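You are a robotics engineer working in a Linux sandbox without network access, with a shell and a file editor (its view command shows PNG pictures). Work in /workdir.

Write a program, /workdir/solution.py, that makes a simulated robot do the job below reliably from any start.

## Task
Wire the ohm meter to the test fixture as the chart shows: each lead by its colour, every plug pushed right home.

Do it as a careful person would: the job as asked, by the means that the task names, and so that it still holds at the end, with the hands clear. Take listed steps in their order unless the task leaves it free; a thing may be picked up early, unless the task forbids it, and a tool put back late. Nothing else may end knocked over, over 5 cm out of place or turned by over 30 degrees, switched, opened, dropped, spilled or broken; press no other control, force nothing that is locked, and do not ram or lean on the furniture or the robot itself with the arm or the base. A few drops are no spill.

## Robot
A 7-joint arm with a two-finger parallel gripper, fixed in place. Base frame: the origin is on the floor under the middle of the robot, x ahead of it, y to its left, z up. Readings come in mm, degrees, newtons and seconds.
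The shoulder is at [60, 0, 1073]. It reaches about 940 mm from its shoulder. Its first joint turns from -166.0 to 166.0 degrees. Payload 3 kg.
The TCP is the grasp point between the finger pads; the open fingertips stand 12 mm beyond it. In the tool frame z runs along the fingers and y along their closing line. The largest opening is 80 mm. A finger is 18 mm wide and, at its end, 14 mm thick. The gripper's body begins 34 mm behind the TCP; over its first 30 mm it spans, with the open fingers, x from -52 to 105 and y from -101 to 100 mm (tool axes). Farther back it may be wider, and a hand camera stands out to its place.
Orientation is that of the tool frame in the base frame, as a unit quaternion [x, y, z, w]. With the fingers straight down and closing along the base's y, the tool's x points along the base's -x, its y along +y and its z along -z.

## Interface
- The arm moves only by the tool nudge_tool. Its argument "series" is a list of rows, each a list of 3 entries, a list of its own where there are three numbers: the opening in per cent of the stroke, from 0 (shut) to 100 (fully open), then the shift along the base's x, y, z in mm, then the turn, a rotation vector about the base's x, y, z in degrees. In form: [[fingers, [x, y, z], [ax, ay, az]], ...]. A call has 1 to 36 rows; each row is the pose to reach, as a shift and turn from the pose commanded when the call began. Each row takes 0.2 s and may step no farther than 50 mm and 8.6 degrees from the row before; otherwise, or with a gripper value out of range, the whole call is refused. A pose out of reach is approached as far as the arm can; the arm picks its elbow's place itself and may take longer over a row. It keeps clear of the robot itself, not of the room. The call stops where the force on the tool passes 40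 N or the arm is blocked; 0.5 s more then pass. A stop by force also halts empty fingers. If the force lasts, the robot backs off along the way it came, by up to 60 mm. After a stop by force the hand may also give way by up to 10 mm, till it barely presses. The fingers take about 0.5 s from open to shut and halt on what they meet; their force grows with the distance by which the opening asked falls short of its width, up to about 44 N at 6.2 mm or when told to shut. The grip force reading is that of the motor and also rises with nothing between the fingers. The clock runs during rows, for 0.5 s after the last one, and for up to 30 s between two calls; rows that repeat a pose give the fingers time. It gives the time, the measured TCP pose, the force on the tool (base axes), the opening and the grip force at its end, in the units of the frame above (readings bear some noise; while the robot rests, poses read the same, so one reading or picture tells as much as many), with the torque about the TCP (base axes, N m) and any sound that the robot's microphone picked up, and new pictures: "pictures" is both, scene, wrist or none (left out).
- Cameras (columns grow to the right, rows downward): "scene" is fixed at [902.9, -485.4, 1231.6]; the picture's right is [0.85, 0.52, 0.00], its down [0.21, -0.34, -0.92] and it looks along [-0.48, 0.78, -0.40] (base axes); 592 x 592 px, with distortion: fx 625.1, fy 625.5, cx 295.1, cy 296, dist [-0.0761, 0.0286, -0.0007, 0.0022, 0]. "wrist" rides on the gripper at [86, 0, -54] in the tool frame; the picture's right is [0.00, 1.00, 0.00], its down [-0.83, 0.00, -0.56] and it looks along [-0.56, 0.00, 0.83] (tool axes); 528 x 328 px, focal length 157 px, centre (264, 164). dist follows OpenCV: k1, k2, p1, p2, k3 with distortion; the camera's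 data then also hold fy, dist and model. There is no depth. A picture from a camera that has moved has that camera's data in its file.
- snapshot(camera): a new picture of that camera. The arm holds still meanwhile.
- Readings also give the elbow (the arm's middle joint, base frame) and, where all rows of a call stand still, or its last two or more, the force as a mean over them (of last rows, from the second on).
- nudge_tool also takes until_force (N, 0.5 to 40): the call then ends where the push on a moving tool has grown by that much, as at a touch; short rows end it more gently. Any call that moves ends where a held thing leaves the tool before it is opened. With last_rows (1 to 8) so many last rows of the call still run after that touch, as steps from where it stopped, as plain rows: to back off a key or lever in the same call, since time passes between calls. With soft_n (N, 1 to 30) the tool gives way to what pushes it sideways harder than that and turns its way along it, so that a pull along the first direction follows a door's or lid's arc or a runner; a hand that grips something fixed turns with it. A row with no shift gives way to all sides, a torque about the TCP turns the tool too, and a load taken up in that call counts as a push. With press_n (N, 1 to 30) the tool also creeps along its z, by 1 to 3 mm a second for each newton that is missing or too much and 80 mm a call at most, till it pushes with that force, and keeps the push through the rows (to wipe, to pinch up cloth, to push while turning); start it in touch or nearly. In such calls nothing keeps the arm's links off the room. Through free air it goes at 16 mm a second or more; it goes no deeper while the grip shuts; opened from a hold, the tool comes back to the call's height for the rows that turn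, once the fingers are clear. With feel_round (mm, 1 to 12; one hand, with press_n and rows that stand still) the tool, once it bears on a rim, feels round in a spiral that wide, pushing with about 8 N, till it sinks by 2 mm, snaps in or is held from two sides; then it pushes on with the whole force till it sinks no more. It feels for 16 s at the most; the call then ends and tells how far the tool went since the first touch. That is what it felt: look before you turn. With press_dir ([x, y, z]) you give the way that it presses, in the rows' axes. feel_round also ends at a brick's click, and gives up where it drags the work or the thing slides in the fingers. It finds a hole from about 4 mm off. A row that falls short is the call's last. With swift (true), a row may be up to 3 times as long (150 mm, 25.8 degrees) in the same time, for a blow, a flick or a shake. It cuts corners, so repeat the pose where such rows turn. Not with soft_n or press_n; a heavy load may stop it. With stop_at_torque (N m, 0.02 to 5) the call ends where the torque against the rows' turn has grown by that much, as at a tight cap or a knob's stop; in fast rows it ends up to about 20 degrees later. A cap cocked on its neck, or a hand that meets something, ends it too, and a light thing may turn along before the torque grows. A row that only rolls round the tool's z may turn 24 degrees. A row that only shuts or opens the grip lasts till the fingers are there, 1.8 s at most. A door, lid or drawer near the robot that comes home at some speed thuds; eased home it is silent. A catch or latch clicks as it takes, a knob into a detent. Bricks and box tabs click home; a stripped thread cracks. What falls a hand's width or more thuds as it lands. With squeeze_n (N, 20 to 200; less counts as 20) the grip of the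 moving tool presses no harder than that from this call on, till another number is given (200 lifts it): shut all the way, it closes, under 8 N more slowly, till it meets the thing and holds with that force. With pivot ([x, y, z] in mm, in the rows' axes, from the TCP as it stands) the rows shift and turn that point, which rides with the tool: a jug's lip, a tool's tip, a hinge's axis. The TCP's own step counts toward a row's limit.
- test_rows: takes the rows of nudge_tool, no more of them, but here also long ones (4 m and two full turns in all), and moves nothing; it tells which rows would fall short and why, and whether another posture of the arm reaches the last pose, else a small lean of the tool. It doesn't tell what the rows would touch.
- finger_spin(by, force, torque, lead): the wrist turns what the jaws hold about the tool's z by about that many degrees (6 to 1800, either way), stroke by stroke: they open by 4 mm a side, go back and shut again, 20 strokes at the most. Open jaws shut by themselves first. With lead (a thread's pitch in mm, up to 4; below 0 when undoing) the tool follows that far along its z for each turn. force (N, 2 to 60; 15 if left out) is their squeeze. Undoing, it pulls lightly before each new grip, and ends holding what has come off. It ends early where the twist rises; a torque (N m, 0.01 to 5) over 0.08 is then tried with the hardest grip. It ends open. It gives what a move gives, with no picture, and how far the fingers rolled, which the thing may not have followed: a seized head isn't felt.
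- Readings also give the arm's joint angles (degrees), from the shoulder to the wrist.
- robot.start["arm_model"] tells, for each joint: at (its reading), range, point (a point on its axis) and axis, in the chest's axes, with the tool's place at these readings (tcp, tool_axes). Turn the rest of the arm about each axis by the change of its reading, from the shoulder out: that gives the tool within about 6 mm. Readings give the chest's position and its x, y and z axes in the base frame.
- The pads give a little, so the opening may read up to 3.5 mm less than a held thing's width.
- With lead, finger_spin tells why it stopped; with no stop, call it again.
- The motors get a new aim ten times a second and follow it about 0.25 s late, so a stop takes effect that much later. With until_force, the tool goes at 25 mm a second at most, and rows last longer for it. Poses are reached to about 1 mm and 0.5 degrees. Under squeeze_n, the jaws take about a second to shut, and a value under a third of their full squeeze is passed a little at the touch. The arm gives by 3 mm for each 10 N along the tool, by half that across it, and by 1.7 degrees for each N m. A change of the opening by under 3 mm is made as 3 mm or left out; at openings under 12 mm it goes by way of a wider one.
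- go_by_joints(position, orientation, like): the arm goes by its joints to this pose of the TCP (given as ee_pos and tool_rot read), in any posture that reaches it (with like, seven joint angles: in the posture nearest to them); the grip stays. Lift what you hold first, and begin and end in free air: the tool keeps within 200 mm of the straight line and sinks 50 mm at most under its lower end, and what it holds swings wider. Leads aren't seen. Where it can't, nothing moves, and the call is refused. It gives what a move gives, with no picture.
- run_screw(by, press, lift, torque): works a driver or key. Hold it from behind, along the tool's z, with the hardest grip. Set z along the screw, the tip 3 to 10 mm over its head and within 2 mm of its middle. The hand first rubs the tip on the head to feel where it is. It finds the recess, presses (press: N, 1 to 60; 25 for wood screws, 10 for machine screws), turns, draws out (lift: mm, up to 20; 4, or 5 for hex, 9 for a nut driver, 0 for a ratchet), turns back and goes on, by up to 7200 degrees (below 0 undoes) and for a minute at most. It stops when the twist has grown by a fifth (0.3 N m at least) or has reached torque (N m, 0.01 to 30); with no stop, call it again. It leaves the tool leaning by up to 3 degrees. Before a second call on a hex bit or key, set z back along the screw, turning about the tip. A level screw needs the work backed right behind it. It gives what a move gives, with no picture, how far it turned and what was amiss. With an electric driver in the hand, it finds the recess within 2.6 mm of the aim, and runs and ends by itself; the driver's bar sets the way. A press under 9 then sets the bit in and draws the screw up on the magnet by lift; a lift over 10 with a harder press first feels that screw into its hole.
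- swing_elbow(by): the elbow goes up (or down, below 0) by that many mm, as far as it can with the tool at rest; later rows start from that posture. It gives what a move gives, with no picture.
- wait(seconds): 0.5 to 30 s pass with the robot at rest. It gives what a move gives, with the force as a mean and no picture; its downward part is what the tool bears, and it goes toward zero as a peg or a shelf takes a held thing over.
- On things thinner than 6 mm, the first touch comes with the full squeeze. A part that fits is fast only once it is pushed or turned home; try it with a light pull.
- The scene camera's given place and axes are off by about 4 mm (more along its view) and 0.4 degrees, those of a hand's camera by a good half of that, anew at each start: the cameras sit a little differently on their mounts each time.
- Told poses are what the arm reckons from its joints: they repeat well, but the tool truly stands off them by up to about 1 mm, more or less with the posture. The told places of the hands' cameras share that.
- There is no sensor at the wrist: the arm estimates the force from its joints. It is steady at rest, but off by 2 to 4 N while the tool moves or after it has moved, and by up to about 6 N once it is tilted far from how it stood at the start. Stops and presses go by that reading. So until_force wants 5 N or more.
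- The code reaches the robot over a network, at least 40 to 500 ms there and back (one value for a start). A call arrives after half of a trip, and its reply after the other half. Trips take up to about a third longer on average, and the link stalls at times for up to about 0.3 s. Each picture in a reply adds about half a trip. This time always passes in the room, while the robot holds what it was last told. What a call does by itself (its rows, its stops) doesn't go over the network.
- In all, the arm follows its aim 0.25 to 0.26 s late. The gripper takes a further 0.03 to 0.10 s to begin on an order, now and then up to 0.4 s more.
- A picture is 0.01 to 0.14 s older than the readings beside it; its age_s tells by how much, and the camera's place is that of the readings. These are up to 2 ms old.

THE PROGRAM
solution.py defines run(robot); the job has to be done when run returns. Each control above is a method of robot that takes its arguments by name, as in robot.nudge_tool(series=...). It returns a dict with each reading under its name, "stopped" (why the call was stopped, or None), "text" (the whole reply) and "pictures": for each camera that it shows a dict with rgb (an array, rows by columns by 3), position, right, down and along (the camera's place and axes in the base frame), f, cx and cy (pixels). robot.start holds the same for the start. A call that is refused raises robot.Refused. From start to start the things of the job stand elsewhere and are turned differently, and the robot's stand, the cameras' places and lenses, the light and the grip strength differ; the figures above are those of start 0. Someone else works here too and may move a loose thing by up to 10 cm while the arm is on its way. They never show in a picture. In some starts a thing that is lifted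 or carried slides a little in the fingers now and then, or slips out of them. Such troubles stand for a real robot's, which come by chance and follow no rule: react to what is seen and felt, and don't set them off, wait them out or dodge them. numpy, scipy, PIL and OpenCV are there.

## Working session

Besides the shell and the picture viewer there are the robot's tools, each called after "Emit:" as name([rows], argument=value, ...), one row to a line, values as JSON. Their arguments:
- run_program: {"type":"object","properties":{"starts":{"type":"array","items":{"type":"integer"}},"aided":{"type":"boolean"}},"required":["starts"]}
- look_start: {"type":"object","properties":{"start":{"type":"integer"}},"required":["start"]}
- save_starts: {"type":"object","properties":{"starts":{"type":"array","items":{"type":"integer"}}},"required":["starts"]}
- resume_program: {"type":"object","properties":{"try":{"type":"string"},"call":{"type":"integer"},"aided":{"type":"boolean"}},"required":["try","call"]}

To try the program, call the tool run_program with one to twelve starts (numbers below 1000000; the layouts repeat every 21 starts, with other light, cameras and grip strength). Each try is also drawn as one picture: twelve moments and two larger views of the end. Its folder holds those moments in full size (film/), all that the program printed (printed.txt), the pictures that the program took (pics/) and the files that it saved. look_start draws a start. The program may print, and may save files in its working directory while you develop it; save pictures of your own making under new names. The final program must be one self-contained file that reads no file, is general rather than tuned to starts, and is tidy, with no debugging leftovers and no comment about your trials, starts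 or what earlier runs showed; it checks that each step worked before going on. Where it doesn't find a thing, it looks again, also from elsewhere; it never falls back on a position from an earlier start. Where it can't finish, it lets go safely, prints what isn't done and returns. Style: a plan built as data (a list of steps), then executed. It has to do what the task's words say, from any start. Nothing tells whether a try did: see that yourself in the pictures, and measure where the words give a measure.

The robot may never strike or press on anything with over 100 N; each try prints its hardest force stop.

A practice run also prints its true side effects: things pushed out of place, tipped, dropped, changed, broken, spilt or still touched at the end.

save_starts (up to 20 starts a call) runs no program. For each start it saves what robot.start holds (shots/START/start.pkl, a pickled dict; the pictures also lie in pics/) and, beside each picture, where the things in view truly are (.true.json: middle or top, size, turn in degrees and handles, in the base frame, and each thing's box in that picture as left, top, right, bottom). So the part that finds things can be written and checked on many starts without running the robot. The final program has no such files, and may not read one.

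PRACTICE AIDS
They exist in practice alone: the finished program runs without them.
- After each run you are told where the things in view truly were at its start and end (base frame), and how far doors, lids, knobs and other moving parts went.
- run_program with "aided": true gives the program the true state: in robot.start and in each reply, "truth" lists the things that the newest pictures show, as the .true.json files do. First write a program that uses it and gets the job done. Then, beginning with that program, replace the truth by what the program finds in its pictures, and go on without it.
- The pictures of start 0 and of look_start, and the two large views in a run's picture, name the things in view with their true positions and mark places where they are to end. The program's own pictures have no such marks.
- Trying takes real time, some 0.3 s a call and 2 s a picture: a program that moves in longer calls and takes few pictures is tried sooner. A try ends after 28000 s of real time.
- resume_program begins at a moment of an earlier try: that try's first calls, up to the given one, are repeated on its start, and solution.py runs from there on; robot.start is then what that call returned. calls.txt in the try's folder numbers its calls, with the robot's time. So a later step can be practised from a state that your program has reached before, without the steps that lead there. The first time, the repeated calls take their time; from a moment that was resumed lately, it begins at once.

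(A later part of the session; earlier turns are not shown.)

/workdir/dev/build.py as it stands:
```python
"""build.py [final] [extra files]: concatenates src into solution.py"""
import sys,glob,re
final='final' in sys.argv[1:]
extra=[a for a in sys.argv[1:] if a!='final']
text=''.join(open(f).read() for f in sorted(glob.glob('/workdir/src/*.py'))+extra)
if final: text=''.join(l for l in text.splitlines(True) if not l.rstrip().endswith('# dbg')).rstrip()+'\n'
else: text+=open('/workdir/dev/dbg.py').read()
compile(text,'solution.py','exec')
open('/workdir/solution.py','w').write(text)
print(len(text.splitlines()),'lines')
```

```bash
cd /workdir && cat src/a_base.py src/e_arm.py src/g_grip.py
```

```text
"""Wire the ohm meter to the test fixture as the chart shows.

Plugs lie flat and the sockets face up, so a plug is gripped with the fingers leaning 45 degrees
toward its pin and set in with the fingers leaning 45 degrees the other way.
Lengths are in mm, angles in degrees unless a name says otherwise.
"""
import itertools

import cv2
import numpy as np
from scipy import ndimage, optimize
from scipy.spatial.transform import Rotation

UP = np.array([0.0, 0.0, 1.0])
COLOURS = ("red", "yellow", "blue", "black", "green")

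# The instruments: a row of five sockets near the front of each box's top.
PITCH, DISC_RADIUS = 40.0, 11.5
BOX_HALF_LENGTH, BOX_FRONT, BOX_BACK, BOX_HEIGHT = 110.0, 32.0, 108.0, 55.0

# A plug, along its axis from the middle of the barrel toward the pin.
BARREL_RADIUS, BARREL_HALF, PIN_LENGTH, RELIEF_LENGTH, CORD_RADIUS = 6.0, 15.0, 18.0, 10.0, 2.0

# The hand, in tool axes.
CAMERA_AT, CAMERA_TILT = np.array([86.0, 0.0, -54.0]), 34.1
FINGER_END, FINGER_HALF_WIDTH, FINGER_THICKNESS, STROKE = 12.0, 9.0, 14.0, 80.0
GIVE = 0.25  # mm for each newton on the tool
SHOULDER, SHOULDER_HEIGHT, WRIST_RADIUS = np.array([60.0, 0.0, 0.0]), 333.0, 75.0

# The grip's lean, the opening of idle fingers, the height to look at a plug from and to come over a socket at.
LEAN, FINGERS_AJAR, HOVER, STAGE = 40.0, 24.0, 65.0, 80.0


class Trouble(Exception):
    """A step did not work out."""


class Upset(Trouble):
    """The instruments or the plugs in them may no longer be as they were seen."""


class Buried(Trouble):
    """A lead does not lie so that one of its plugs can be taken."""


# ---------------------------------------------------------------- geometry

def unit(v):
    v = np.asarray(v, float)
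    return v / np.linalg.norm(v)


def towards(heading):
    a = np.radians(heading)
    return np.stack([np.cos(a), np.sin(a), np.zeros_like(a)], -1)


def heading_of(v):
    return float(np.degrees(np.arctan2(v[1], v[0])))


def wrap(angle):
    return (angle + 180.0) % 360.0 - 180.0


def at_height(p, z):
    return np.array([p[0], p[1], z], float)


def turn(axis, angle):
    return Rotation.from_rotvec(np.radians(angle) * np.asarray(axis, float)).as_matrix()


def tool_axes(heading, lean):
    """The fingers lean from straight down toward heading; the camera is on the opposite side."""
    h, a = towards(heading), np.radians(lean)
    z = h * np.sin(a) - UP * np.cos(a)
    x = -h * np.cos(a) - UP * np.sin(a)
    return np.column_stack([x, np.cross(z, x), z])


def camera_pose(place, heading, pitch):
    """The tool pose that puts the hand camera at place, tipped from straight down toward heading."""
    axes = tool_axes(heading, pitch - CAMERA_TILT)
    return np.asarray(place, float) - axes @ CAMERA_AT, axes


def corners(xs, ys, zs):
    return np.array(list(itertools.product(xs, ys, zs)), float)


class Kinematics:
    """The arm's joints, from the model that the robot tells. Joint angles are in radians here."""

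    def __init__(self, start):
        model, chest = start["arm_model"], np.array(start["chest position"], float)
        self.zero, self.limits = np.radians(model["at"]), np.radians(model["range"])
        self.points = np.array(model["point"], float) + chest
        self.axes = np.array([unit(a) for a in model["axis"]])
        self.tcp = np.array(model["tcp"], float) + chest
        self.tool = Rotation.from_matrix(np.array(model["tool_axes"]).T).as_matrix()
        self.skew = np.array([np.cross(np.eye(3), a) for a in self.axes])
        self.skew2 = self.skew @ self.skew

    def forward(self, q):
        """TCPs, tool axes, joint points and joint axes of a stack of postures."""
        rot, shift = np.tile(np.eye(3), (len(q), 1, 1)), np.zeros((len(q), 3))
        points, axes = np.empty((len(q), 7, 3)), np.empty((len(q), 7, 3))
        sin, vers = np.sin(q - self.zero), 1 - np.cos(q - self.zero)
        for j in range(7):
            points[:, j], axes[:, j] = rot @ self.points[j] + shift, rot @ self.axes[j]
            rot = rot @ (np.eye(3) + sin[:, j, None, None] * self.skew[j] + vers[:, j, None, None] * self.skew2[j])
            shift = points[:, j] - rot @ self.points[j]
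        return rot @ self.tcp + shift, rot @ self.tool, points, axes

    def margins(self, q):
        return np.minimum(q - self.limits[:, 0], self.limits[:, 1] - q)

    def solve(self, place, tool, seeds, rounds=40):
        """Postures near the seeds that reach the pose, eased off the joint limits, and their misses."""
        q = np.array(seeds, float)
        for i in range(rounds + 1):
            tcp, rot, points, axes = self.forward(q)
            error = np.hstack([(place - tcp) / 300, Rotation.from_matrix(tool @ rot.transpose(0, 2, 1)).as_rotvec()])
            if i == rounds:
                return q, 300 * np.linalg.norm(error, axis=1)
            jac_t = np.concatenate([np.cross(axes, tcp[:, None] - points) / 300, axes], 2)
            jac = jac_t.transpose(0, 2, 1)
            inverse = jac_t @ np.linalg.inv(jac @ jac_t + 1e-3 * np.eye(6))
            step = (inverse @ error[..., None])[..., 0]
            if i < rounds - 5:
                ease = np.sign(self.limits.mean(1) - q) * np.clip(0.65 - self.margins(q), 0, None) * 0.4
                step += ease - (inverse @ (jac @ ease[..., None]))[..., 0]
            step *= np.minimum(1, 0.4 / np.maximum(abs(step).max(1, keepdims=True), 1e-9))
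            q = np.clip(q + step, self.limits[:, 0], self.limits[:, 1])

    def postures(self, place, tool, near, floor):
        """Comfortable postures for a pose as (cost, joints), the best first."""
        azimuth = heading_of(place - SHOULDER)
        seeds = [near] + [np.radians([azimuth - 0.8 * swing, 45, swing, 115, roll, 40, spin])
                          for swing, roll in ((0, 0), (0, 70), (0, -70), (55, -130), (-55, 130), (45, 0), (-45, 0))
                          for spin in (-170, -50, 70)]
        q, miss = self.solve(place, tool, seeds)
        points = self.forward(q)[2]
        margin = np.degrees(self.margins(q).min(1))
        good = ((miss < 1) & (margin > 7) & (abs(q[:, 2]) < 1.7)
                & (points[:, 3, 2] > floor + 280) & (points[:, 4, 2] > floor + 130))
        cost = 0.12 * np.degrees(np.linalg.norm(q - near, axis=1)) + 2.0 * np.clip(22 - margin, 0, None)
        found = []
        for i in np.argsort(cost):
            if good[i] and all(abs(q[i] - other).max() > 0.5 for _, other in found):
                found.append((cost[i], q[i]))
        return found

    def follow(self, q, places):
        """Bends the postures q, by the shoulder and elbow alone, till their TCPs are at places."""
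        q = q.copy()
        for _ in range(12):
            tcp, _, points, axes = self.forward(q)
            jac_t = np.cross(axes, tcp[:, None] - points)[:, :4] / 300
            gain = jac_t @ np.linalg.inv(jac_t.transpose(0, 2, 1) @ jac_t + 3e-3 * np.eye(3))
            q[:, :4] += np.clip((gain @ ((places - tcp) / 300)[..., None])[..., 0], -0.2, 0.2)
            q = np.clip(q, self.limits[:, 0] + 0.05, self.limits[:, 1] - 0.05)
        return q


# ---------------------------------------------------------------- the arm

class Arm:
    """Moves in absolute poses, and keeps the newest readings."""

    def __init__(self, robot):
        self.robot, self.reply = robot, robot.start
        self.kinematics = Kinematics(robot.start)
        self.opening, self.mount, self.heard = STROKE, np.zeros(6), ""

    @property
    def place(self):
        return np.array(self.reply["ee_pos"], float)

    @property
    def tool(self):
        return Rotation.from_quat(self.reply["tool_rot"]).as_matrix()

    @property
    def joints(self):
        return np.radians(self.reply["joint angles"])

    @property
    def force(self):
        return np.array(self.reply["contact_force"], float)

    @property
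    def width(self):
        return self.reply["width"]

    def nudge(self, poses, **options):
        place, tool, grip = self.place, self.tool, 100.0 * self.opening / STROKE
        rows = [[grip, (p - place).tolist(), Rotation.from_matrix(r @ tool.T).as_rotvec(degrees=True).tolist()]
                for p, r in poses]
        self.reply = self.robot.nudge_tool(series=rows, **options)
        self.heard += self.reply.get("heard") or ""
        return self.reply["stopped"]

    def stay(self, rows=1, **options):
        return self.nudge([(self.place, self.tool)] * rows, **options)

    def set_fingers(self, opening):
        if opening != self.opening:
            self.opening = opening
            self.stay(2)

    def line(self, place, tool=None, step=25.0, **options):
        """Goes straight to a pose, step mm a row. Gives why it was stopped, or None."""
        start, first = self.place, self.tool
        twist = Rotation.from_matrix((first if tool is None else tool) @ first.T).as_rotvec()
        count = int(max(np.linalg.norm(place - start) / step, np.degrees(np.linalg.norm(twist)) / 6)) + 1
        poses = [(start + (place - start) * s, Rotation.from_rotvec(twist * s).as_matrix() @ first)
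                 for s in np.arange(1, count + 1) / count]
        for i in range(0, count, 34):
            stopped = self.nudge(poses[i:i + 34], **options)
            if stopped:
                return stopped
        return None

    def relax(self):
        """Takes back the aim by as much as the arm has given way."""
        self.nudge([(self.place + GIVE * self.force * s, self.tool) for s in (0.5, 1.0)])

    def route(self, goal, place, gap):
        """Postures from here to goal whose TCP goes straight to place, or in an arch if it must."""
        start, shift = self.joints, place - self.place
        legs = int(max(np.degrees(abs(goal - start).max()) / 32, np.linalg.norm(shift) / 110)) + 1
        for arch in (0, 40, 90, 160):
            s = np.linspace(0, 1, 4 * max(legs, 3 if arch else 1) + 1)
            line = self.place + np.outer(s, shift) + np.outer(arch * abs(np.sin(np.pi * s)) ** 0.7, UP)
            stops = self.kinematics.follow((start + np.outer(s, goal - start))[::4], line[::4])
            stops[0], stops[-1] = start, goal
            gaps = gap(np.column_stack([np.interp(s, s[::4], joint) for joint in stops.T]))
            if gaps.min() >= min(20, gaps[0] - 2, gaps[-1] - 2):
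                return stops[1:]
        return None

    def travel(self, place, tool, goals, gap):
        """Goes by the joints to the first of the postures goals that has a free route. False if none has."""
        for goal in goals:
            stops = self.route(goal, place, gap)
            if stops is None:
                note("no route")  # dbg
                continue
            places, tools = self.kinematics.forward(stops)[:2]
            places[-1], tools[-1] = place, tool
            try:
                for p, r, q in zip(places, tools, stops):
                    self.reply = self.robot.go_by_joints(position=p.tolist(), like=np.degrees(q).tolist(),
                                                         orientation=Rotation.from_matrix(r).as_quat().tolist())
                    if self.reply["stopped"]:
                        raise Upset("the arm was stopped on its way: " + self.reply["stopped"])
            except self.robot.Refused as why:
                note("refused", why)  # dbg
                continue
            return True
        return False

    def look(self):
        self.stay(pictures="wrist")
        return View(self.reply, self.mount)


# ---------------------------------------------------------------- grips

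class Grip:
    """A way to take a lying plug. The fingers lean toward its pin; skew turns them off its line, roll about it."""

    def __init__(self, plug, level, lean, skew=0.0, roll=0.0):
        self.plug, self.lean, self.skew, self.roll = plug, lean, skew, roll
        self.ahead = towards(plug.heading + skew)
        self.tool = turn(self.ahead, roll) @ tool_axes(plug.heading + skew + 180, -lean)
        slant = np.radians(skew)
        self.opening = 8 + 2 * BARREL_RADIUS / abs(np.cos(slant)) + 22 * abs(np.tan(slant))
        height = -(finger_points(self.opening) @ self.tool.T)[:, 2].min()
        pinch = plug.middle - (4 * plug.axis + 2 * self.ahead if lean else 0)
        self.place = at_height(pinch, level + height) - self.across * (height - BARREL_RADIUS) * np.tan(np.radians(roll))
        self.cost, self.clutter, self.posture = 0.0, 0.0, None

    @property
    def across(self):
        return np.cross(UP, self.ahead)

    @property
    def kind(self):
        return self.lean, self.skew, self.roll

    def hold(self, place, tool, level):
        """Where the plug is in the tool's axes once the fingers, at this pose, have shut and lined it up."""
        axis = self.ahead * np.sign(self.ahead @ self.plug.axis)
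        middle = at_height(place + axis * ((self.plug.middle - place) @ axis), level + BARREL_RADIUS)
        return Plug(self.plug.colour, (middle - place) @ tool * [1, 0, 1], axis @ tool)

    def hand(self):
        return self.place + np.vstack([HAND, finger_points(self.opening)]) @ self.tool.T

    def footprint(self):
        """The places beside the plug that the fingers come down on and sweep as they shut."""
        reach = self.opening / 2 + FINGER_THICKNESS + 1
        local = corners(np.arange(-9, 10.1, 1.5), np.arange(-reach, reach + 0.1, 1.5), (0,))
        places = at_height(self.place, self.plug.middle[2] - 2) + local @ np.array([self.ahead, self.across, UP])
        return places[abs((places - self.plug.middle) @ np.cross(UP, self.plug.axis)) > BARREL_RADIUS + 3.5]


# (lean, skew, roll): leaning grips let the plug be set in, upright ones only shift it on the table.
LEANING_GRIPS = [(LEAN, skew, 0) for skew in (0, 7, -7, 14, -14, 20, -20)]
UPRIGHT_GRIPS = [(0, flip + skew, roll) for flip in (0, 180) for skew in (0, 12, -12, 24, -24, 36, -36)
                 for roll in (0, 7, -7, 12, -12, 16, -16)]

CORD_GRIPS = [(0, flip + skew, roll) for flip in (0, 180) for skew in (0, 18, -18) for roll in (0, 7, -7)]


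def usual_hold(colour):
    """Where a plug is, in the tool's axes, in a leaning grip."""
    grip = Grip(Plug(colour, BARREL_RADIUS * UP, towards(0.0)), 0.0, LEAN)
    return grip.hold(grip.place + 0.7 * UP, grip.tool, 0.0)
```

```bash
cd /workdir && cat src/h_pick.py src/f_look.py
```

```text
# ---------------------------------------------------------------- taking plugs off the table

class Picker(Scout):
    def __init__(self, robot):
        super().__init__(robot)
        self.last_seen, self.mistaken, self.overview = {}, [], None
        self.held, self.taken_at = None, None

    # ---- finding plugs

    def note_plugs(self, views):
        for colour in COLOURS:
            self.last_seen[colour] = [plug for plug, _ in self.plugs_in(colour, views)]

    def plugs_in(self, colour, views):
        """(plug, view) for the lying plugs of a colour, each from the view that is nearest to it."""
        found = sorted(((plug, view) for view in views if view for plug in self.bench.find_plugs(colour, view)),
                       key=lambda f: np.linalg.norm(f[0].middle - f[1].place))
        kept = []
        for plug, view in found:
            if all(np.linalg.norm(plug.middle - other.middle) > 11 for other in self.mistaken + [p for p, _ in kept]):
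                kept.append((plug, view))
        return sorted(kept, key=lambda f: f[0].misfit)[:len(self.open_sockets(colour))]

    def search(self, colour):
        """Looks where the lead was seen last, then along the whole table."""
        bench, views = self.bench, []
        known = [(plug.middle - bench.middle) @ towards(bench.heading - 90) for plug in self.last_seen[colour]]
        for right in [np.mean(known) if known else 0.0] + sorted((-330, -110, 110, 330), key=lambda r: abs(r - sum(known))):
            views.append(self.table_view(right))
            found = self.plugs_in(colour, views)
            if found:
                self.last_seen[colour], self.overview = [plug for plug, _ in found], found[0][1]
                return found
        raise Buried(f"no free {colour} plug is to be seen")

    def open_sockets(self, colour):
        return [socket for socket in self.wiring[colour] if socket not in self.bench.seated]

    # ---- taking a plug

    def best_grip(self, plug, view, kinds, near=None):
        """The grip of these kinds with most room for the hand and the fingers, or None."""
        grips = []
        for kind in kinds:
            grip = Grip(plug, self.bench.level, *kind)
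            room = self.bench.clearance(grip.hand()).min()
            if room > (5 if grip.lean else 1.5):
                grip.clutter = self.bench.clutter(view, grip.footprint())
                grip.cost = (0.5 * abs(wrap(2 * grip.skew)) / 2 + 0.05 * grip.roll ** 2 + 2.5 * max(0, 8 - room)
                             + 0.4 * grip.clutter + 12 * (abs(grip.skew) > 90) + (6 if near is not None and near.kind != grip.kind else 0))
                grips.append(grip)
        reachable = []
        for grip in sorted(grips, key=lambda g: g.cost)[:8]:
            for cost, joints in self.postures(grip.place, grip.tool)[:3]:
                if self.gaps(joints[None], wrist_only=True)[0] > 5:
                    grip.posture, grip.cost = joints, grip.cost + 0.3 * cost
                    reachable.append(grip)
                    break
            if len(reachable) == 3:
                break
        return min(reachable, key=lambda g: g.cost, default=None)

    def choose_grip(self, plug, view, near=None):
        """A leaning grip where that has room, else an upright one, or None where other leads are in the way."""
        leaning = self.best_grip(plug, view, LEANING_GRIPS, near)
        if leaning and leaning.clutter < 25:
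            return leaning
        upright = self.best_grip(plug, view, UPRIGHT_GRIPS, near)
        if upright:
            upright.cost += 40
        grips = [grip for grip in (leaning, upright) if grip and grip.clutter < (45 if grip.lean else 170)]
        return min(grips, key=lambda g: g.cost, default=None)

    def hover(self, grip):
        """Brings the fingers over a plug and looks at it from there. Gives the grip as it then seems best."""
        arm, colour = self.arm, grip.plug.colour
        for may_change in (True, True, False):
            arm.set_fingers(max(grip.opening, FINGERS_AJAR))
            place = grip.place + HOVER * UP
            if not self.go(place, grip.tool, near=grip.posture):
                raise Trouble(f"there is no way to the {colour} plug")
            view = self.bench.prepare(arm.look())
            plugs = self.bench.find_plugs(colour, view, grip.plug.middle, 110)
            if not plugs:
                self.mistaken.append(grip.plug)
                raise Trouble(f"the {colour} plug is not where it was")
            plug = min(plugs, key=lambda p: np.linalg.norm(p.middle - grip.plug.middle))
            note("close", uv(self, plug), plug.misfit, "moved", np.linalg.norm(plug.middle - grip.plug.middle))  # dbg
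            old = grip
            grip = self.choose_grip(plug, view, old) if may_change else self.best_grip(plug, view, [old.kind])
            if grip is None:
                raise Buried(f"there is no room to take the {colour} plug")
            turned = Rotation.from_matrix(grip.tool @ old.tool.T).magnitude()
            if np.linalg.norm(grip.place - old.place) < 25 and turned < 0.4:
                return grip, view
        raise Trouble(f"the {colour} plug keeps moving")

    def lower(self, grip):
        arm = self.arm
        arm.opening = grip.opening
        if arm.line(grip.place + 45 * UP, grip.tool) or arm.line(grip.place + 15 * UP, grip.tool, step=10):
            raise Trouble(f"the way down to the {grip.plug.colour} plug is blocked")

    def touch_down(self, grip):
        """Comes down till the fingertips touch the table."""
        arm = self.arm
        touched = arm.line(grip.place - 5 * UP, grip.tool, step=1.6, until_force=6)
        high = arm.place[2] - grip.place[2]
        if not touched or high > (2.8 if grip.lean else 4.8):
            note("take", grip.kind, "clutter", grip.clutter, "high", high)  # dbg
            raise Trouble(f"the fingers did not come down round the {grip.plug.colour} plug")
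        arm.line(arm.place + 0.7 * UP)

    def pinch(self, grip):
        arm = self.arm
        self.touch_down(grip)
        rise = (grip.opening - 15) / 2 * np.sin(np.radians(abs(grip.roll)))
        if rise > 0.5:  # rolled fingers rise off the table as they shut
            arm.set_fingers(15)
            arm.line(arm.place - rise * UP)
        arm.set_fingers(0)
        note("take", grip.kind, "clutter", grip.clutter, "high", arm.place[2] - grip.place[2], "width", arm.width)  # dbg
        if not (self.held_squarely() if grip.lean else 7 < arm.width < 20):
            arm.set_fingers(grip.opening)
            raise Trouble(f"the fingers did not get the {grip.plug.colour} plug squarely")
        self.hold(grip.hold(arm.place, arm.tool, self.bench.level))
        self.taken_at = arm.place, arm.tool, arm.joints

    def held_squarely(self):
        return 9.3 < self.arm.width < 11.8

    def hold(self, plug):
        self.held = plug
        self.carried = np.zeros((0, 3)) if plug is None else np.array([plug.tip])

    def check_hold(self):
        if self.arm.width < 7:
            colour = self.held.colour
            self.hold(None)
            raise Upset(f"the {colour} plug slipped out of the fingers")

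    def look_at_hold(self):
        """Sees from the newest picture how far the plug has slid in a leaning grip."""
        self.check_hold()
        view, usual = View(self.arm.reply, self.arm.mount), usual_hold(self.held.colour)
        slide = barrel_end(view, usual.moved(view.tool, view.tcp))
        note("slide", slide, in_hand(self))  # dbg
        if slide is None or not -6.5 < slide < 5:
            raise Trouble(f"the {usual.colour} plug sits badly in the fingers")
        self.hold(usual.moved(np.eye(3), slide * usual.axis))

    def free_spot(self, grip, view):
        """Where to lay a plug that is held upright so that a leaning grip can take it."""
        arm, bench, plug, options = self.arm, self.bench, grip.plug, []
        shifts = corners(np.arange(-132, 133, 12), np.arange(-132, 133, 12), (0,))
        around = corners(np.arange(-33, 43, 3), np.arange(-30, 31, 2.5), (0,))
        pins = [twin.tip - 6 * twin.axis for twin in self.last_seen[plug.colour] if np.linalg.norm(twin.middle - plug.middle) > 11]
        middles = plug.middle + shifts
        trailing = np.degrees(np.arctan2(shifts @ np.cross(UP, plug.axis), 150 + shifts @ plug.axis))
        for swing in np.arange(-75, 76, 15):
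            axis = turn(UP, swing) @ plug.axis
            hand = Grip(Plug(plug.colour, plug.middle, axis), bench.level, LEAN).hand()
            room = bench.clearance(hand[None, ::2] + shifts[:, None]).min(1)
            good = (room > 15) & (bench.inside_edge(middles) > 45) & (bench.from_boxes(middles) > 55)
            area = middles[good, None] + around @ np.array([axis, np.cross(UP, axis), UP])
            own = (abs((area - plug.middle) @ np.cross(UP, plug.axis)) < 9) & (abs((area - plug.middle) @ plug.axis) < 45)
            busy = np.maximum.reduce([view.read(view.busy, area), self.overview.read(self.overview.busy, area, 0.3)]
                                     + [np.linalg.norm(area - pin, axis=-1) < 10 for pin in pins])
            cost = (2 * (busy * ~own).sum(1) + 0.25 * np.linalg.norm(shifts[good], axis=1)
                    + 0.4 * np.maximum(-shifts[good] @ plug.axis, 0) + 0.4 * abs(swing - trailing[good]))
            options += [(c, tuple(m), swing) for c, m in zip(cost, middles[good])]
        for cost, middle, swing in sorted(options)[:20]:
            tool = turn(UP, swing) @ turn(grip.ahead, -grip.roll) @ grip.tool
            place = np.array(middle) - tool @ self.held.middle
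            if self.within_reach(place, tool):
                note("spot", np.array(middle) - plug.middle, swing, cost)  # dbg
                return place, tool
        raise Trouble(f"there is no room to lay the {plug.colour} plug down")

    def within_reach(self, place, tool):
        """Whether the arm gets to a pose without a change of posture."""
        joints, miss = self.arm.kinematics.solve(place, tool, [self.arm.joints])
        return miss[0] < 1 and self.arm.kinematics.margins(joints).min() > 0.12 and self.gaps(joints, True)[0] > 5

    def shift(self, grip, view):
        """Carries a plug that is held upright to where there is room. Gives the leaning grip for it there."""
        arm, (place, tool) = self.arm, self.free_spot(grip, view)
        stopped = (arm.line(arm.place + 18 * UP, step=8) or arm.line(at_height(place, arm.place[2]), tool, step=15)
                   or arm.line(place + 6 * UP, tool, step=8))
        self.check_hold()
        if stopped:
            raise Trouble(f"the {grip.plug.colour} plug could not be carried: {stopped}")
        arm.line(place + 0.5 * UP, tool, step=1.5, until_force=6)
        laid = self.held.moved(arm.tool, arm.place)
        laid = Plug(laid.colour, at_height(laid.middle, self.bench.level + BARREL_RADIUS), at_height(laid.axis, 0))
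        return Grip(laid, self.bench.level, LEAN)

    def lean_over(self, grip):
        """Tips the hand into a leaning grip with the plug loose between the fingers, so that it can't roll off."""
        arm = self.arm
        if not (self.held_squarely() and self.held.axis[0] > 0 and self.within_reach(grip.place, grip.tool)):
            return False
        arm.set_fingers(17)
        self.hold(None)
        blocked = arm.line(grip.place + 2.5 * UP, grip.tool)
        slide = loose_barrel_end(self.bench.prepare(arm.look()), grip.plug)
        note("loose", slide, on_table(self, grip.plug))  # dbg
        if slide is not None and abs(slide) > 2 and not blocked:  # the cord has pushed or pulled it along
            grip = Grip(grip.plug.moved(np.eye(3), slide * grip.plug.axis), self.bench.level, LEAN)
            blocked = self.bench.clearance(grip.hand()).min() < 2 or arm.line(grip.place + 2.5 * UP, step=5)
        if blocked:
            raise Trouble(f"the hand has no room to lean over the {grip.plug.colour} plug")
        self.pinch(grip)
        return True

    def let_go(self):
        self.arm.set_fingers(FINGERS_AJAR)
        self.hold(None)
        self.arm.line(self.arm.place + HOVER * UP, step=15)

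    def pick_up(self, colour):
        """Ends with a plug of this colour in a leaning grip, a little over the table."""
        bench, found = self.bench, self.search(colour)
        grips = list(filter(None, (self.choose_grip(plug, view) for plug, view in found)))
        note("found", [(uv(self, p), round(p.misfit, 2)) for p, _ in found], [(g.kind, round(g.cost)) for g in grips])  # dbg
        if not grips:
            raise Buried(f"there is no room to take a {colour} plug")
        grip = min(grips, key=lambda g: 0.5 * g.cost + min(bench.from_boxes(g.plug.middle) - 30,
                                                           bench.inside_edge(g.plug.middle), 70))
        self.last_seen[colour] = [plug for plug, _ in found if plug is not grip.plug] or [grip.plug]
        for _ in range(3):
            grip, view = self.hover(grip)
            self.lower(grip)
            self.pinch(grip)
            if grip.lean or self.lean_over(grip := self.shift(grip, view)):
                self.arm.line(self.arm.place + HOVER * UP, step=15, pictures="wrist")
                return self.look_at_hold()
            self.let_go()
        raise Trouble(f"the {colour} plug does not stay where it can be taken")

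    def put_back(self):
        """Lays the plug in the hand down where it was taken."""
        arm, (place, tool, joints) = self.arm, self.taken_at
        arm.line(arm.place + HOVER * UP, step=15)
        if not (self.go(place + HOVER * UP, tool, near=joints) or self.go(place + HOVER * UP, tool)):
            raise Trouble(f"there is no way to put the {self.held.colour} plug back")
        arm.line(place + 24 * UP, tool, step=15)
        arm.line(place + 0.5 * UP, tool, step=3, until_force=10)

    # ---- freeing a lead

    def cord_grip(self, stretches, view, dislike):
        """The best grip on the few stretches of cord that are disliked least, or None."""
        stretches = [s for s in stretches if all(np.linalg.norm(s.middle - other.middle) > 40 for other in self.mistaken)]
        grips = [self.best_grip(stretch, view, CORD_GRIPS) for stretch in sorted(stretches, key=dislike)[:10]]
        return min(filter(None, grips), key=lambda grip: grip.cost + 0.4 * dislike(grip.plug), default=None)

    def open_table(self, view, near, anchor):
        """(place, direction to anchor) for stretches of table with room for a lead's end, the best first."""
        bench = self.bench
        spots = at_height(near, bench.level) + corners(np.arange(-200, 201, 16), np.arange(-200, 201, 16), (0,))
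        ways = at_height(anchor, bench.level) - spots
        ways /= np.linalg.norm(ways, axis=1, keepdims=True) + 1e-6
        good = ((np.minimum(bench.from_boxes(spots), bench.from_boxes(spots + 60 * ways) + 30) > 100)
                & (np.minimum(bench.inside_edge(spots), bench.inside_edge(spots + 60 * ways)) > 60))
        spots, ways = spots[good], ways[good]
        frames = np.stack([ways, np.cross(UP, ways), np.tile(UP, (len(ways), 1))], 1)
        around = corners(np.arange(-30, 76, 3), np.arange(-39, 40, 3), (3,))
        cost = view.read(view.busy, spots[:, None] + around @ frames, 0.2).sum(1) + 0.15 * np.linalg.norm(spots - near, axis=1)
        return [(spots[i], ways[i]) for i in np.argsort(cost)]

    def lay_out(self, colour, behind):
        """Takes a lead by its cord, about so far behind a plug, and lays that end out on open table."""
        arm, bench = self.arm, self.bench
        views = filter(None, (self.table_view(right) for right in (-300, 0, 300)))
        view, (stretches, lumps) = max(((v, bench.find_cords(colour, v)) for v in views), key=lambda f: len(f[1][0]))
        plugged = [bench.socket(s) for s in self.wiring[colour] if s in bench.seated]

        def dislike(stretch):
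            if len(lumps):
                return abs(np.linalg.norm(lumps - stretch.middle, axis=1).min() - behind)
            return -np.linalg.norm(stretch.middle - (plugged or [bench.middle])[0])

        grip = self.cord_grip(stretches, view, dislike)
        if grip and self.go(grip.place + HOVER * UP, grip.tool, near=grip.posture):
            close, first = bench.prepare(arm.look()), grip.plug.middle
            grip = self.cord_grip([s for s in bench.find_cords(colour, close)[0] if np.linalg.norm(s.middle - first) < 40],
                                  close, lambda stretch: np.linalg.norm(stretch.middle - first))
        if not (grip and self.go(grip.place + HOVER * UP, grip.tool, near=grip.posture)):
            raise Trouble(f"the {colour} cord can't be taken anywhere")
        self.lower(grip)
        self.touch_down(grip)
        arm.set_fingers(0)
        if arm.width < 1:
            self.mistaken.append(grip.plug)
            raise Buried(f"the fingers did not get the {colour} cord")
        start = arm.place
        hanging = 45 + np.linalg.norm(lumps - start, axis=1).min() if len(lumps) else 2 * behind + 60
        note("cord", uv(self, grip.plug), grip.kind, grip.clutter, "lumps", len(lumps), "hanging", hanging, "width", arm.width)  # dbg
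        for spot, way in self.open_table(view, start, (plugged or [start])[0])[:12]:
            end = at_height(spot + 0.7 * hanging * way, start[2] + 60)
            path = [start + (hanging + 20) * UP, spot + (hanging + 30) * UP, end]
            if bench.from_boxes(end) > 45 and all(self.within_reach(p, arm.tool) for p in path):
                any(arm.line(p, step=12, until_force=10) for p in path)
                break
        self.last_seen[colour], self.mistaken = [], []
        self.let_go()


# ---------------------------------------------------------------- looking

class Scout:
    """Takes the arm round the bench and finds out where things are."""

    def __init__(self, robot):
        self.arm = Arm(robot)
        self.bench = None
        self.floor = robot.start["chest position"][2] - SHOULDER_HEIGHT
        self.sightings, self.wiring = [], {}
        self.carried = np.zeros((0, 3))

    def gaps(self, joints, wrist_only=False):
        """For each posture, how far the wrist, the hand and what it carries keep from everything."""
        tcp, tool, points, _ = self.arm.kinematics.forward(joints)
        shape = np.vstack([HAND, finger_points(self.arm.opening), self.carried])[:0 if wrist_only else None]
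        places = np.concatenate([tcp[:, None] + shape @ tool.transpose(0, 2, 1), points[:, 5:6]], 1)
        radius = np.append(np.zeros(len(shape)), WRIST_RADIUS)
        if self.bench is None:
            return (places[..., 2] - radius).min(1) - self.floor - 150
        return (np.minimum(self.bench.clearance(places), places[..., 2] - self.bench.level - 12) - radius).min(1)

    def postures(self, place, tool):
        return self.arm.kinematics.postures(place, tool, self.arm.joints, self.floor)

    def go(self, place, tool, near=None):
        """Travels to a pose, in a posture like near if that is given. False if there is no way."""
        if near is None:
            goals = [joints for _, joints in self.postures(place, tool)[:3]]
        else:
            goals, miss = self.arm.kinematics.solve(place, tool, [near])
            goals = goals[miss < 1]
        return self.arm.travel(place, tool, [q for q in goals if self.gaps(q[None])[0] > 3], self.gaps)

    def look_at(self, target, distance, heading, pitches):
        """A view of target from the first of these pitches that the arm can take, or None."""
        for pitch in pitches:
            back = UP * np.cos(np.radians(pitch)) - towards(heading) * np.sin(np.radians(pitch))
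            if self.go(*camera_pose(target + distance * back, heading, pitch)):
                return self.arm.look()
        return None

    def find_boxes(self):
        aim = where_the_colours_are(self.arm.robot.start["pictures"]["scene"], self.floor + 30)
        azimuth, boxes = 0.0 if aim is None else heading_of(aim - SHOULDER), {}
        for swing, reach in ((0, 620), (15, 520), (-20, 700), (45, 600), (-45, 600), (90, 600), (-90, 600)):
            target = at_height(SHOULDER + reach * towards(azimuth + swing), self.floor + BOX_HEIGHT)
            view = self.look_at(target, 350, azimuth + swing, (34, 44))
            boxes = {**(find_rows(view, self.floor + BOX_HEIGHT) if view else {}), **boxes}
            if len(boxes) == 2:
                return boxes
        raise Trouble("the meter and the fixture were not both found")

    def sight(self, view, name):
        """The sockets of a box that a view shows clearly, as sightings."""
        found = [(view, name, i, centre_of_disc(view, socket))
                 for i, socket in enumerate(self.bench.boxes[name].sockets()) if (name, i) not in self.bench.seated]
        return [sighting for sighting in found if sighting[3] is not None]

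    def measure(self, view, names):
        """Adds a view to the fit of the boxes' places and the camera's mount. Gives the sockets seen of each."""
        counts = []
        for name in names:
            seen = self.sight(view, name)
            if len(seen) < 3 and name in (rows := find_rows(view, self.bench.boxes[name].middle[2])):
                self.bench.boxes[name] = rows[name]
                seen = self.sight(view, name)
            self.sightings += seen
            counts.append(len(seen))
        if self.sightings:
            self.arm.mount = adjust(self.bench.boxes, self.sightings)
            view.remount(self.arm.mount)
        return counts

    def survey(self):
        """Finds the instruments and the table's edge."""
        self.arm.set_fingers(FINGERS_AJAR)
        self.bench = bench = Bench(self.find_boxes())
        for name in bench.boxes:
            for distance, pitches in ((170, (12, 24, 36)), (165, (58, 50))):
                view = self.look_at(bench.boxes[name].middle, distance, bench.heading, pitches)
                counts = view and self.measure(view, [name])
                note("survey", name, counts, bench.boxes[name].middle, bench.boxes[name].heading)  # dbg
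            if sum(s[1] == name for s in self.sightings) < 4:
                raise Trouble(f"the {name}'s sockets could not be measured")
        views = list({id(s[0]): s[0] for s in self.sightings}.values())
        self.arm.mount = adjust(bench.boxes, self.sightings, -fingers_middle(views[::-1]))
        for view in views:
            view.remount(self.arm.mount)
        note("mount", self.arm.mount[:3], np.degrees(self.arm.mount[3:]) * 10)  # dbg
        views = [self.table_view(right) for right in (280, 0, -280)]
        if not bench.find_edge([view for view in views if view]):
            raise Trouble("the table's edge was not found")
        return views

    def read_wiring(self):
        """Finds, for each lead's colour, its socket on the meter and its socket on the fixture."""
        bench = self.bench
        tops = {name: next(s[0] for s in self.sightings if s[1] == name) for name in bench.boxes}
        on_meter = socket_colours(bench.prepare(tops["meter"]), bench.boxes["meter"])
        labels = socket_labels(tops["fixture"], bench.boxes["fixture"])
        for right, distance in ((0, 260), (110, 240), (-110, 240), (50, 215), (0, 320)):
            view = self.look_at(bench.spot(right, -190, BOX_HEIGHT + 110), distance, bench.heading, (70, 64, 76))
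            on_fixture = view and read_chart(bench.prepare(view), bench, labels)
            if on_fixture:
                self.wiring = {c: [("meter", on_meter[c]), ("fixture", on_fixture[c])] for c in COLOURS}
                return
        raise Trouble("the chart could not be read")

    def measure_again(self, name):
        """Looks whether an instrument still stands where it was, and follows it if not."""
        for _ in range(2):
            box = self.bench.boxes[name]
            view = self.look_at(box.middle, 220, box.heading + 90, (24, 34))
            found = view and find_again(view, box, name == "fixture")
            note("again", name, found and np.linalg.norm(found.sockets() - box.sockets(), axis=1).max())  # dbg
            if not found or np.linalg.norm(found.sockets() - box.sockets(), axis=1).max() < 2.5:
                return
            self.bench.boxes[name] = found

    def table_view(self, right):
        view = self.look_at(self.bench.spot(right, 120), 250, self.bench.heading, (20, 30, 42))
        return view and self.bench.prepare(view)
```

```bash
cd /workdir && python3 dev/build.py && python3 -c "import solution" && python3 -m pyflakes solution.py 2>/dev/null | head; cp -r src src_014; ls runs | tail -3
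```

```text
1787 lines
013_start7
013_start8
013_start9
```

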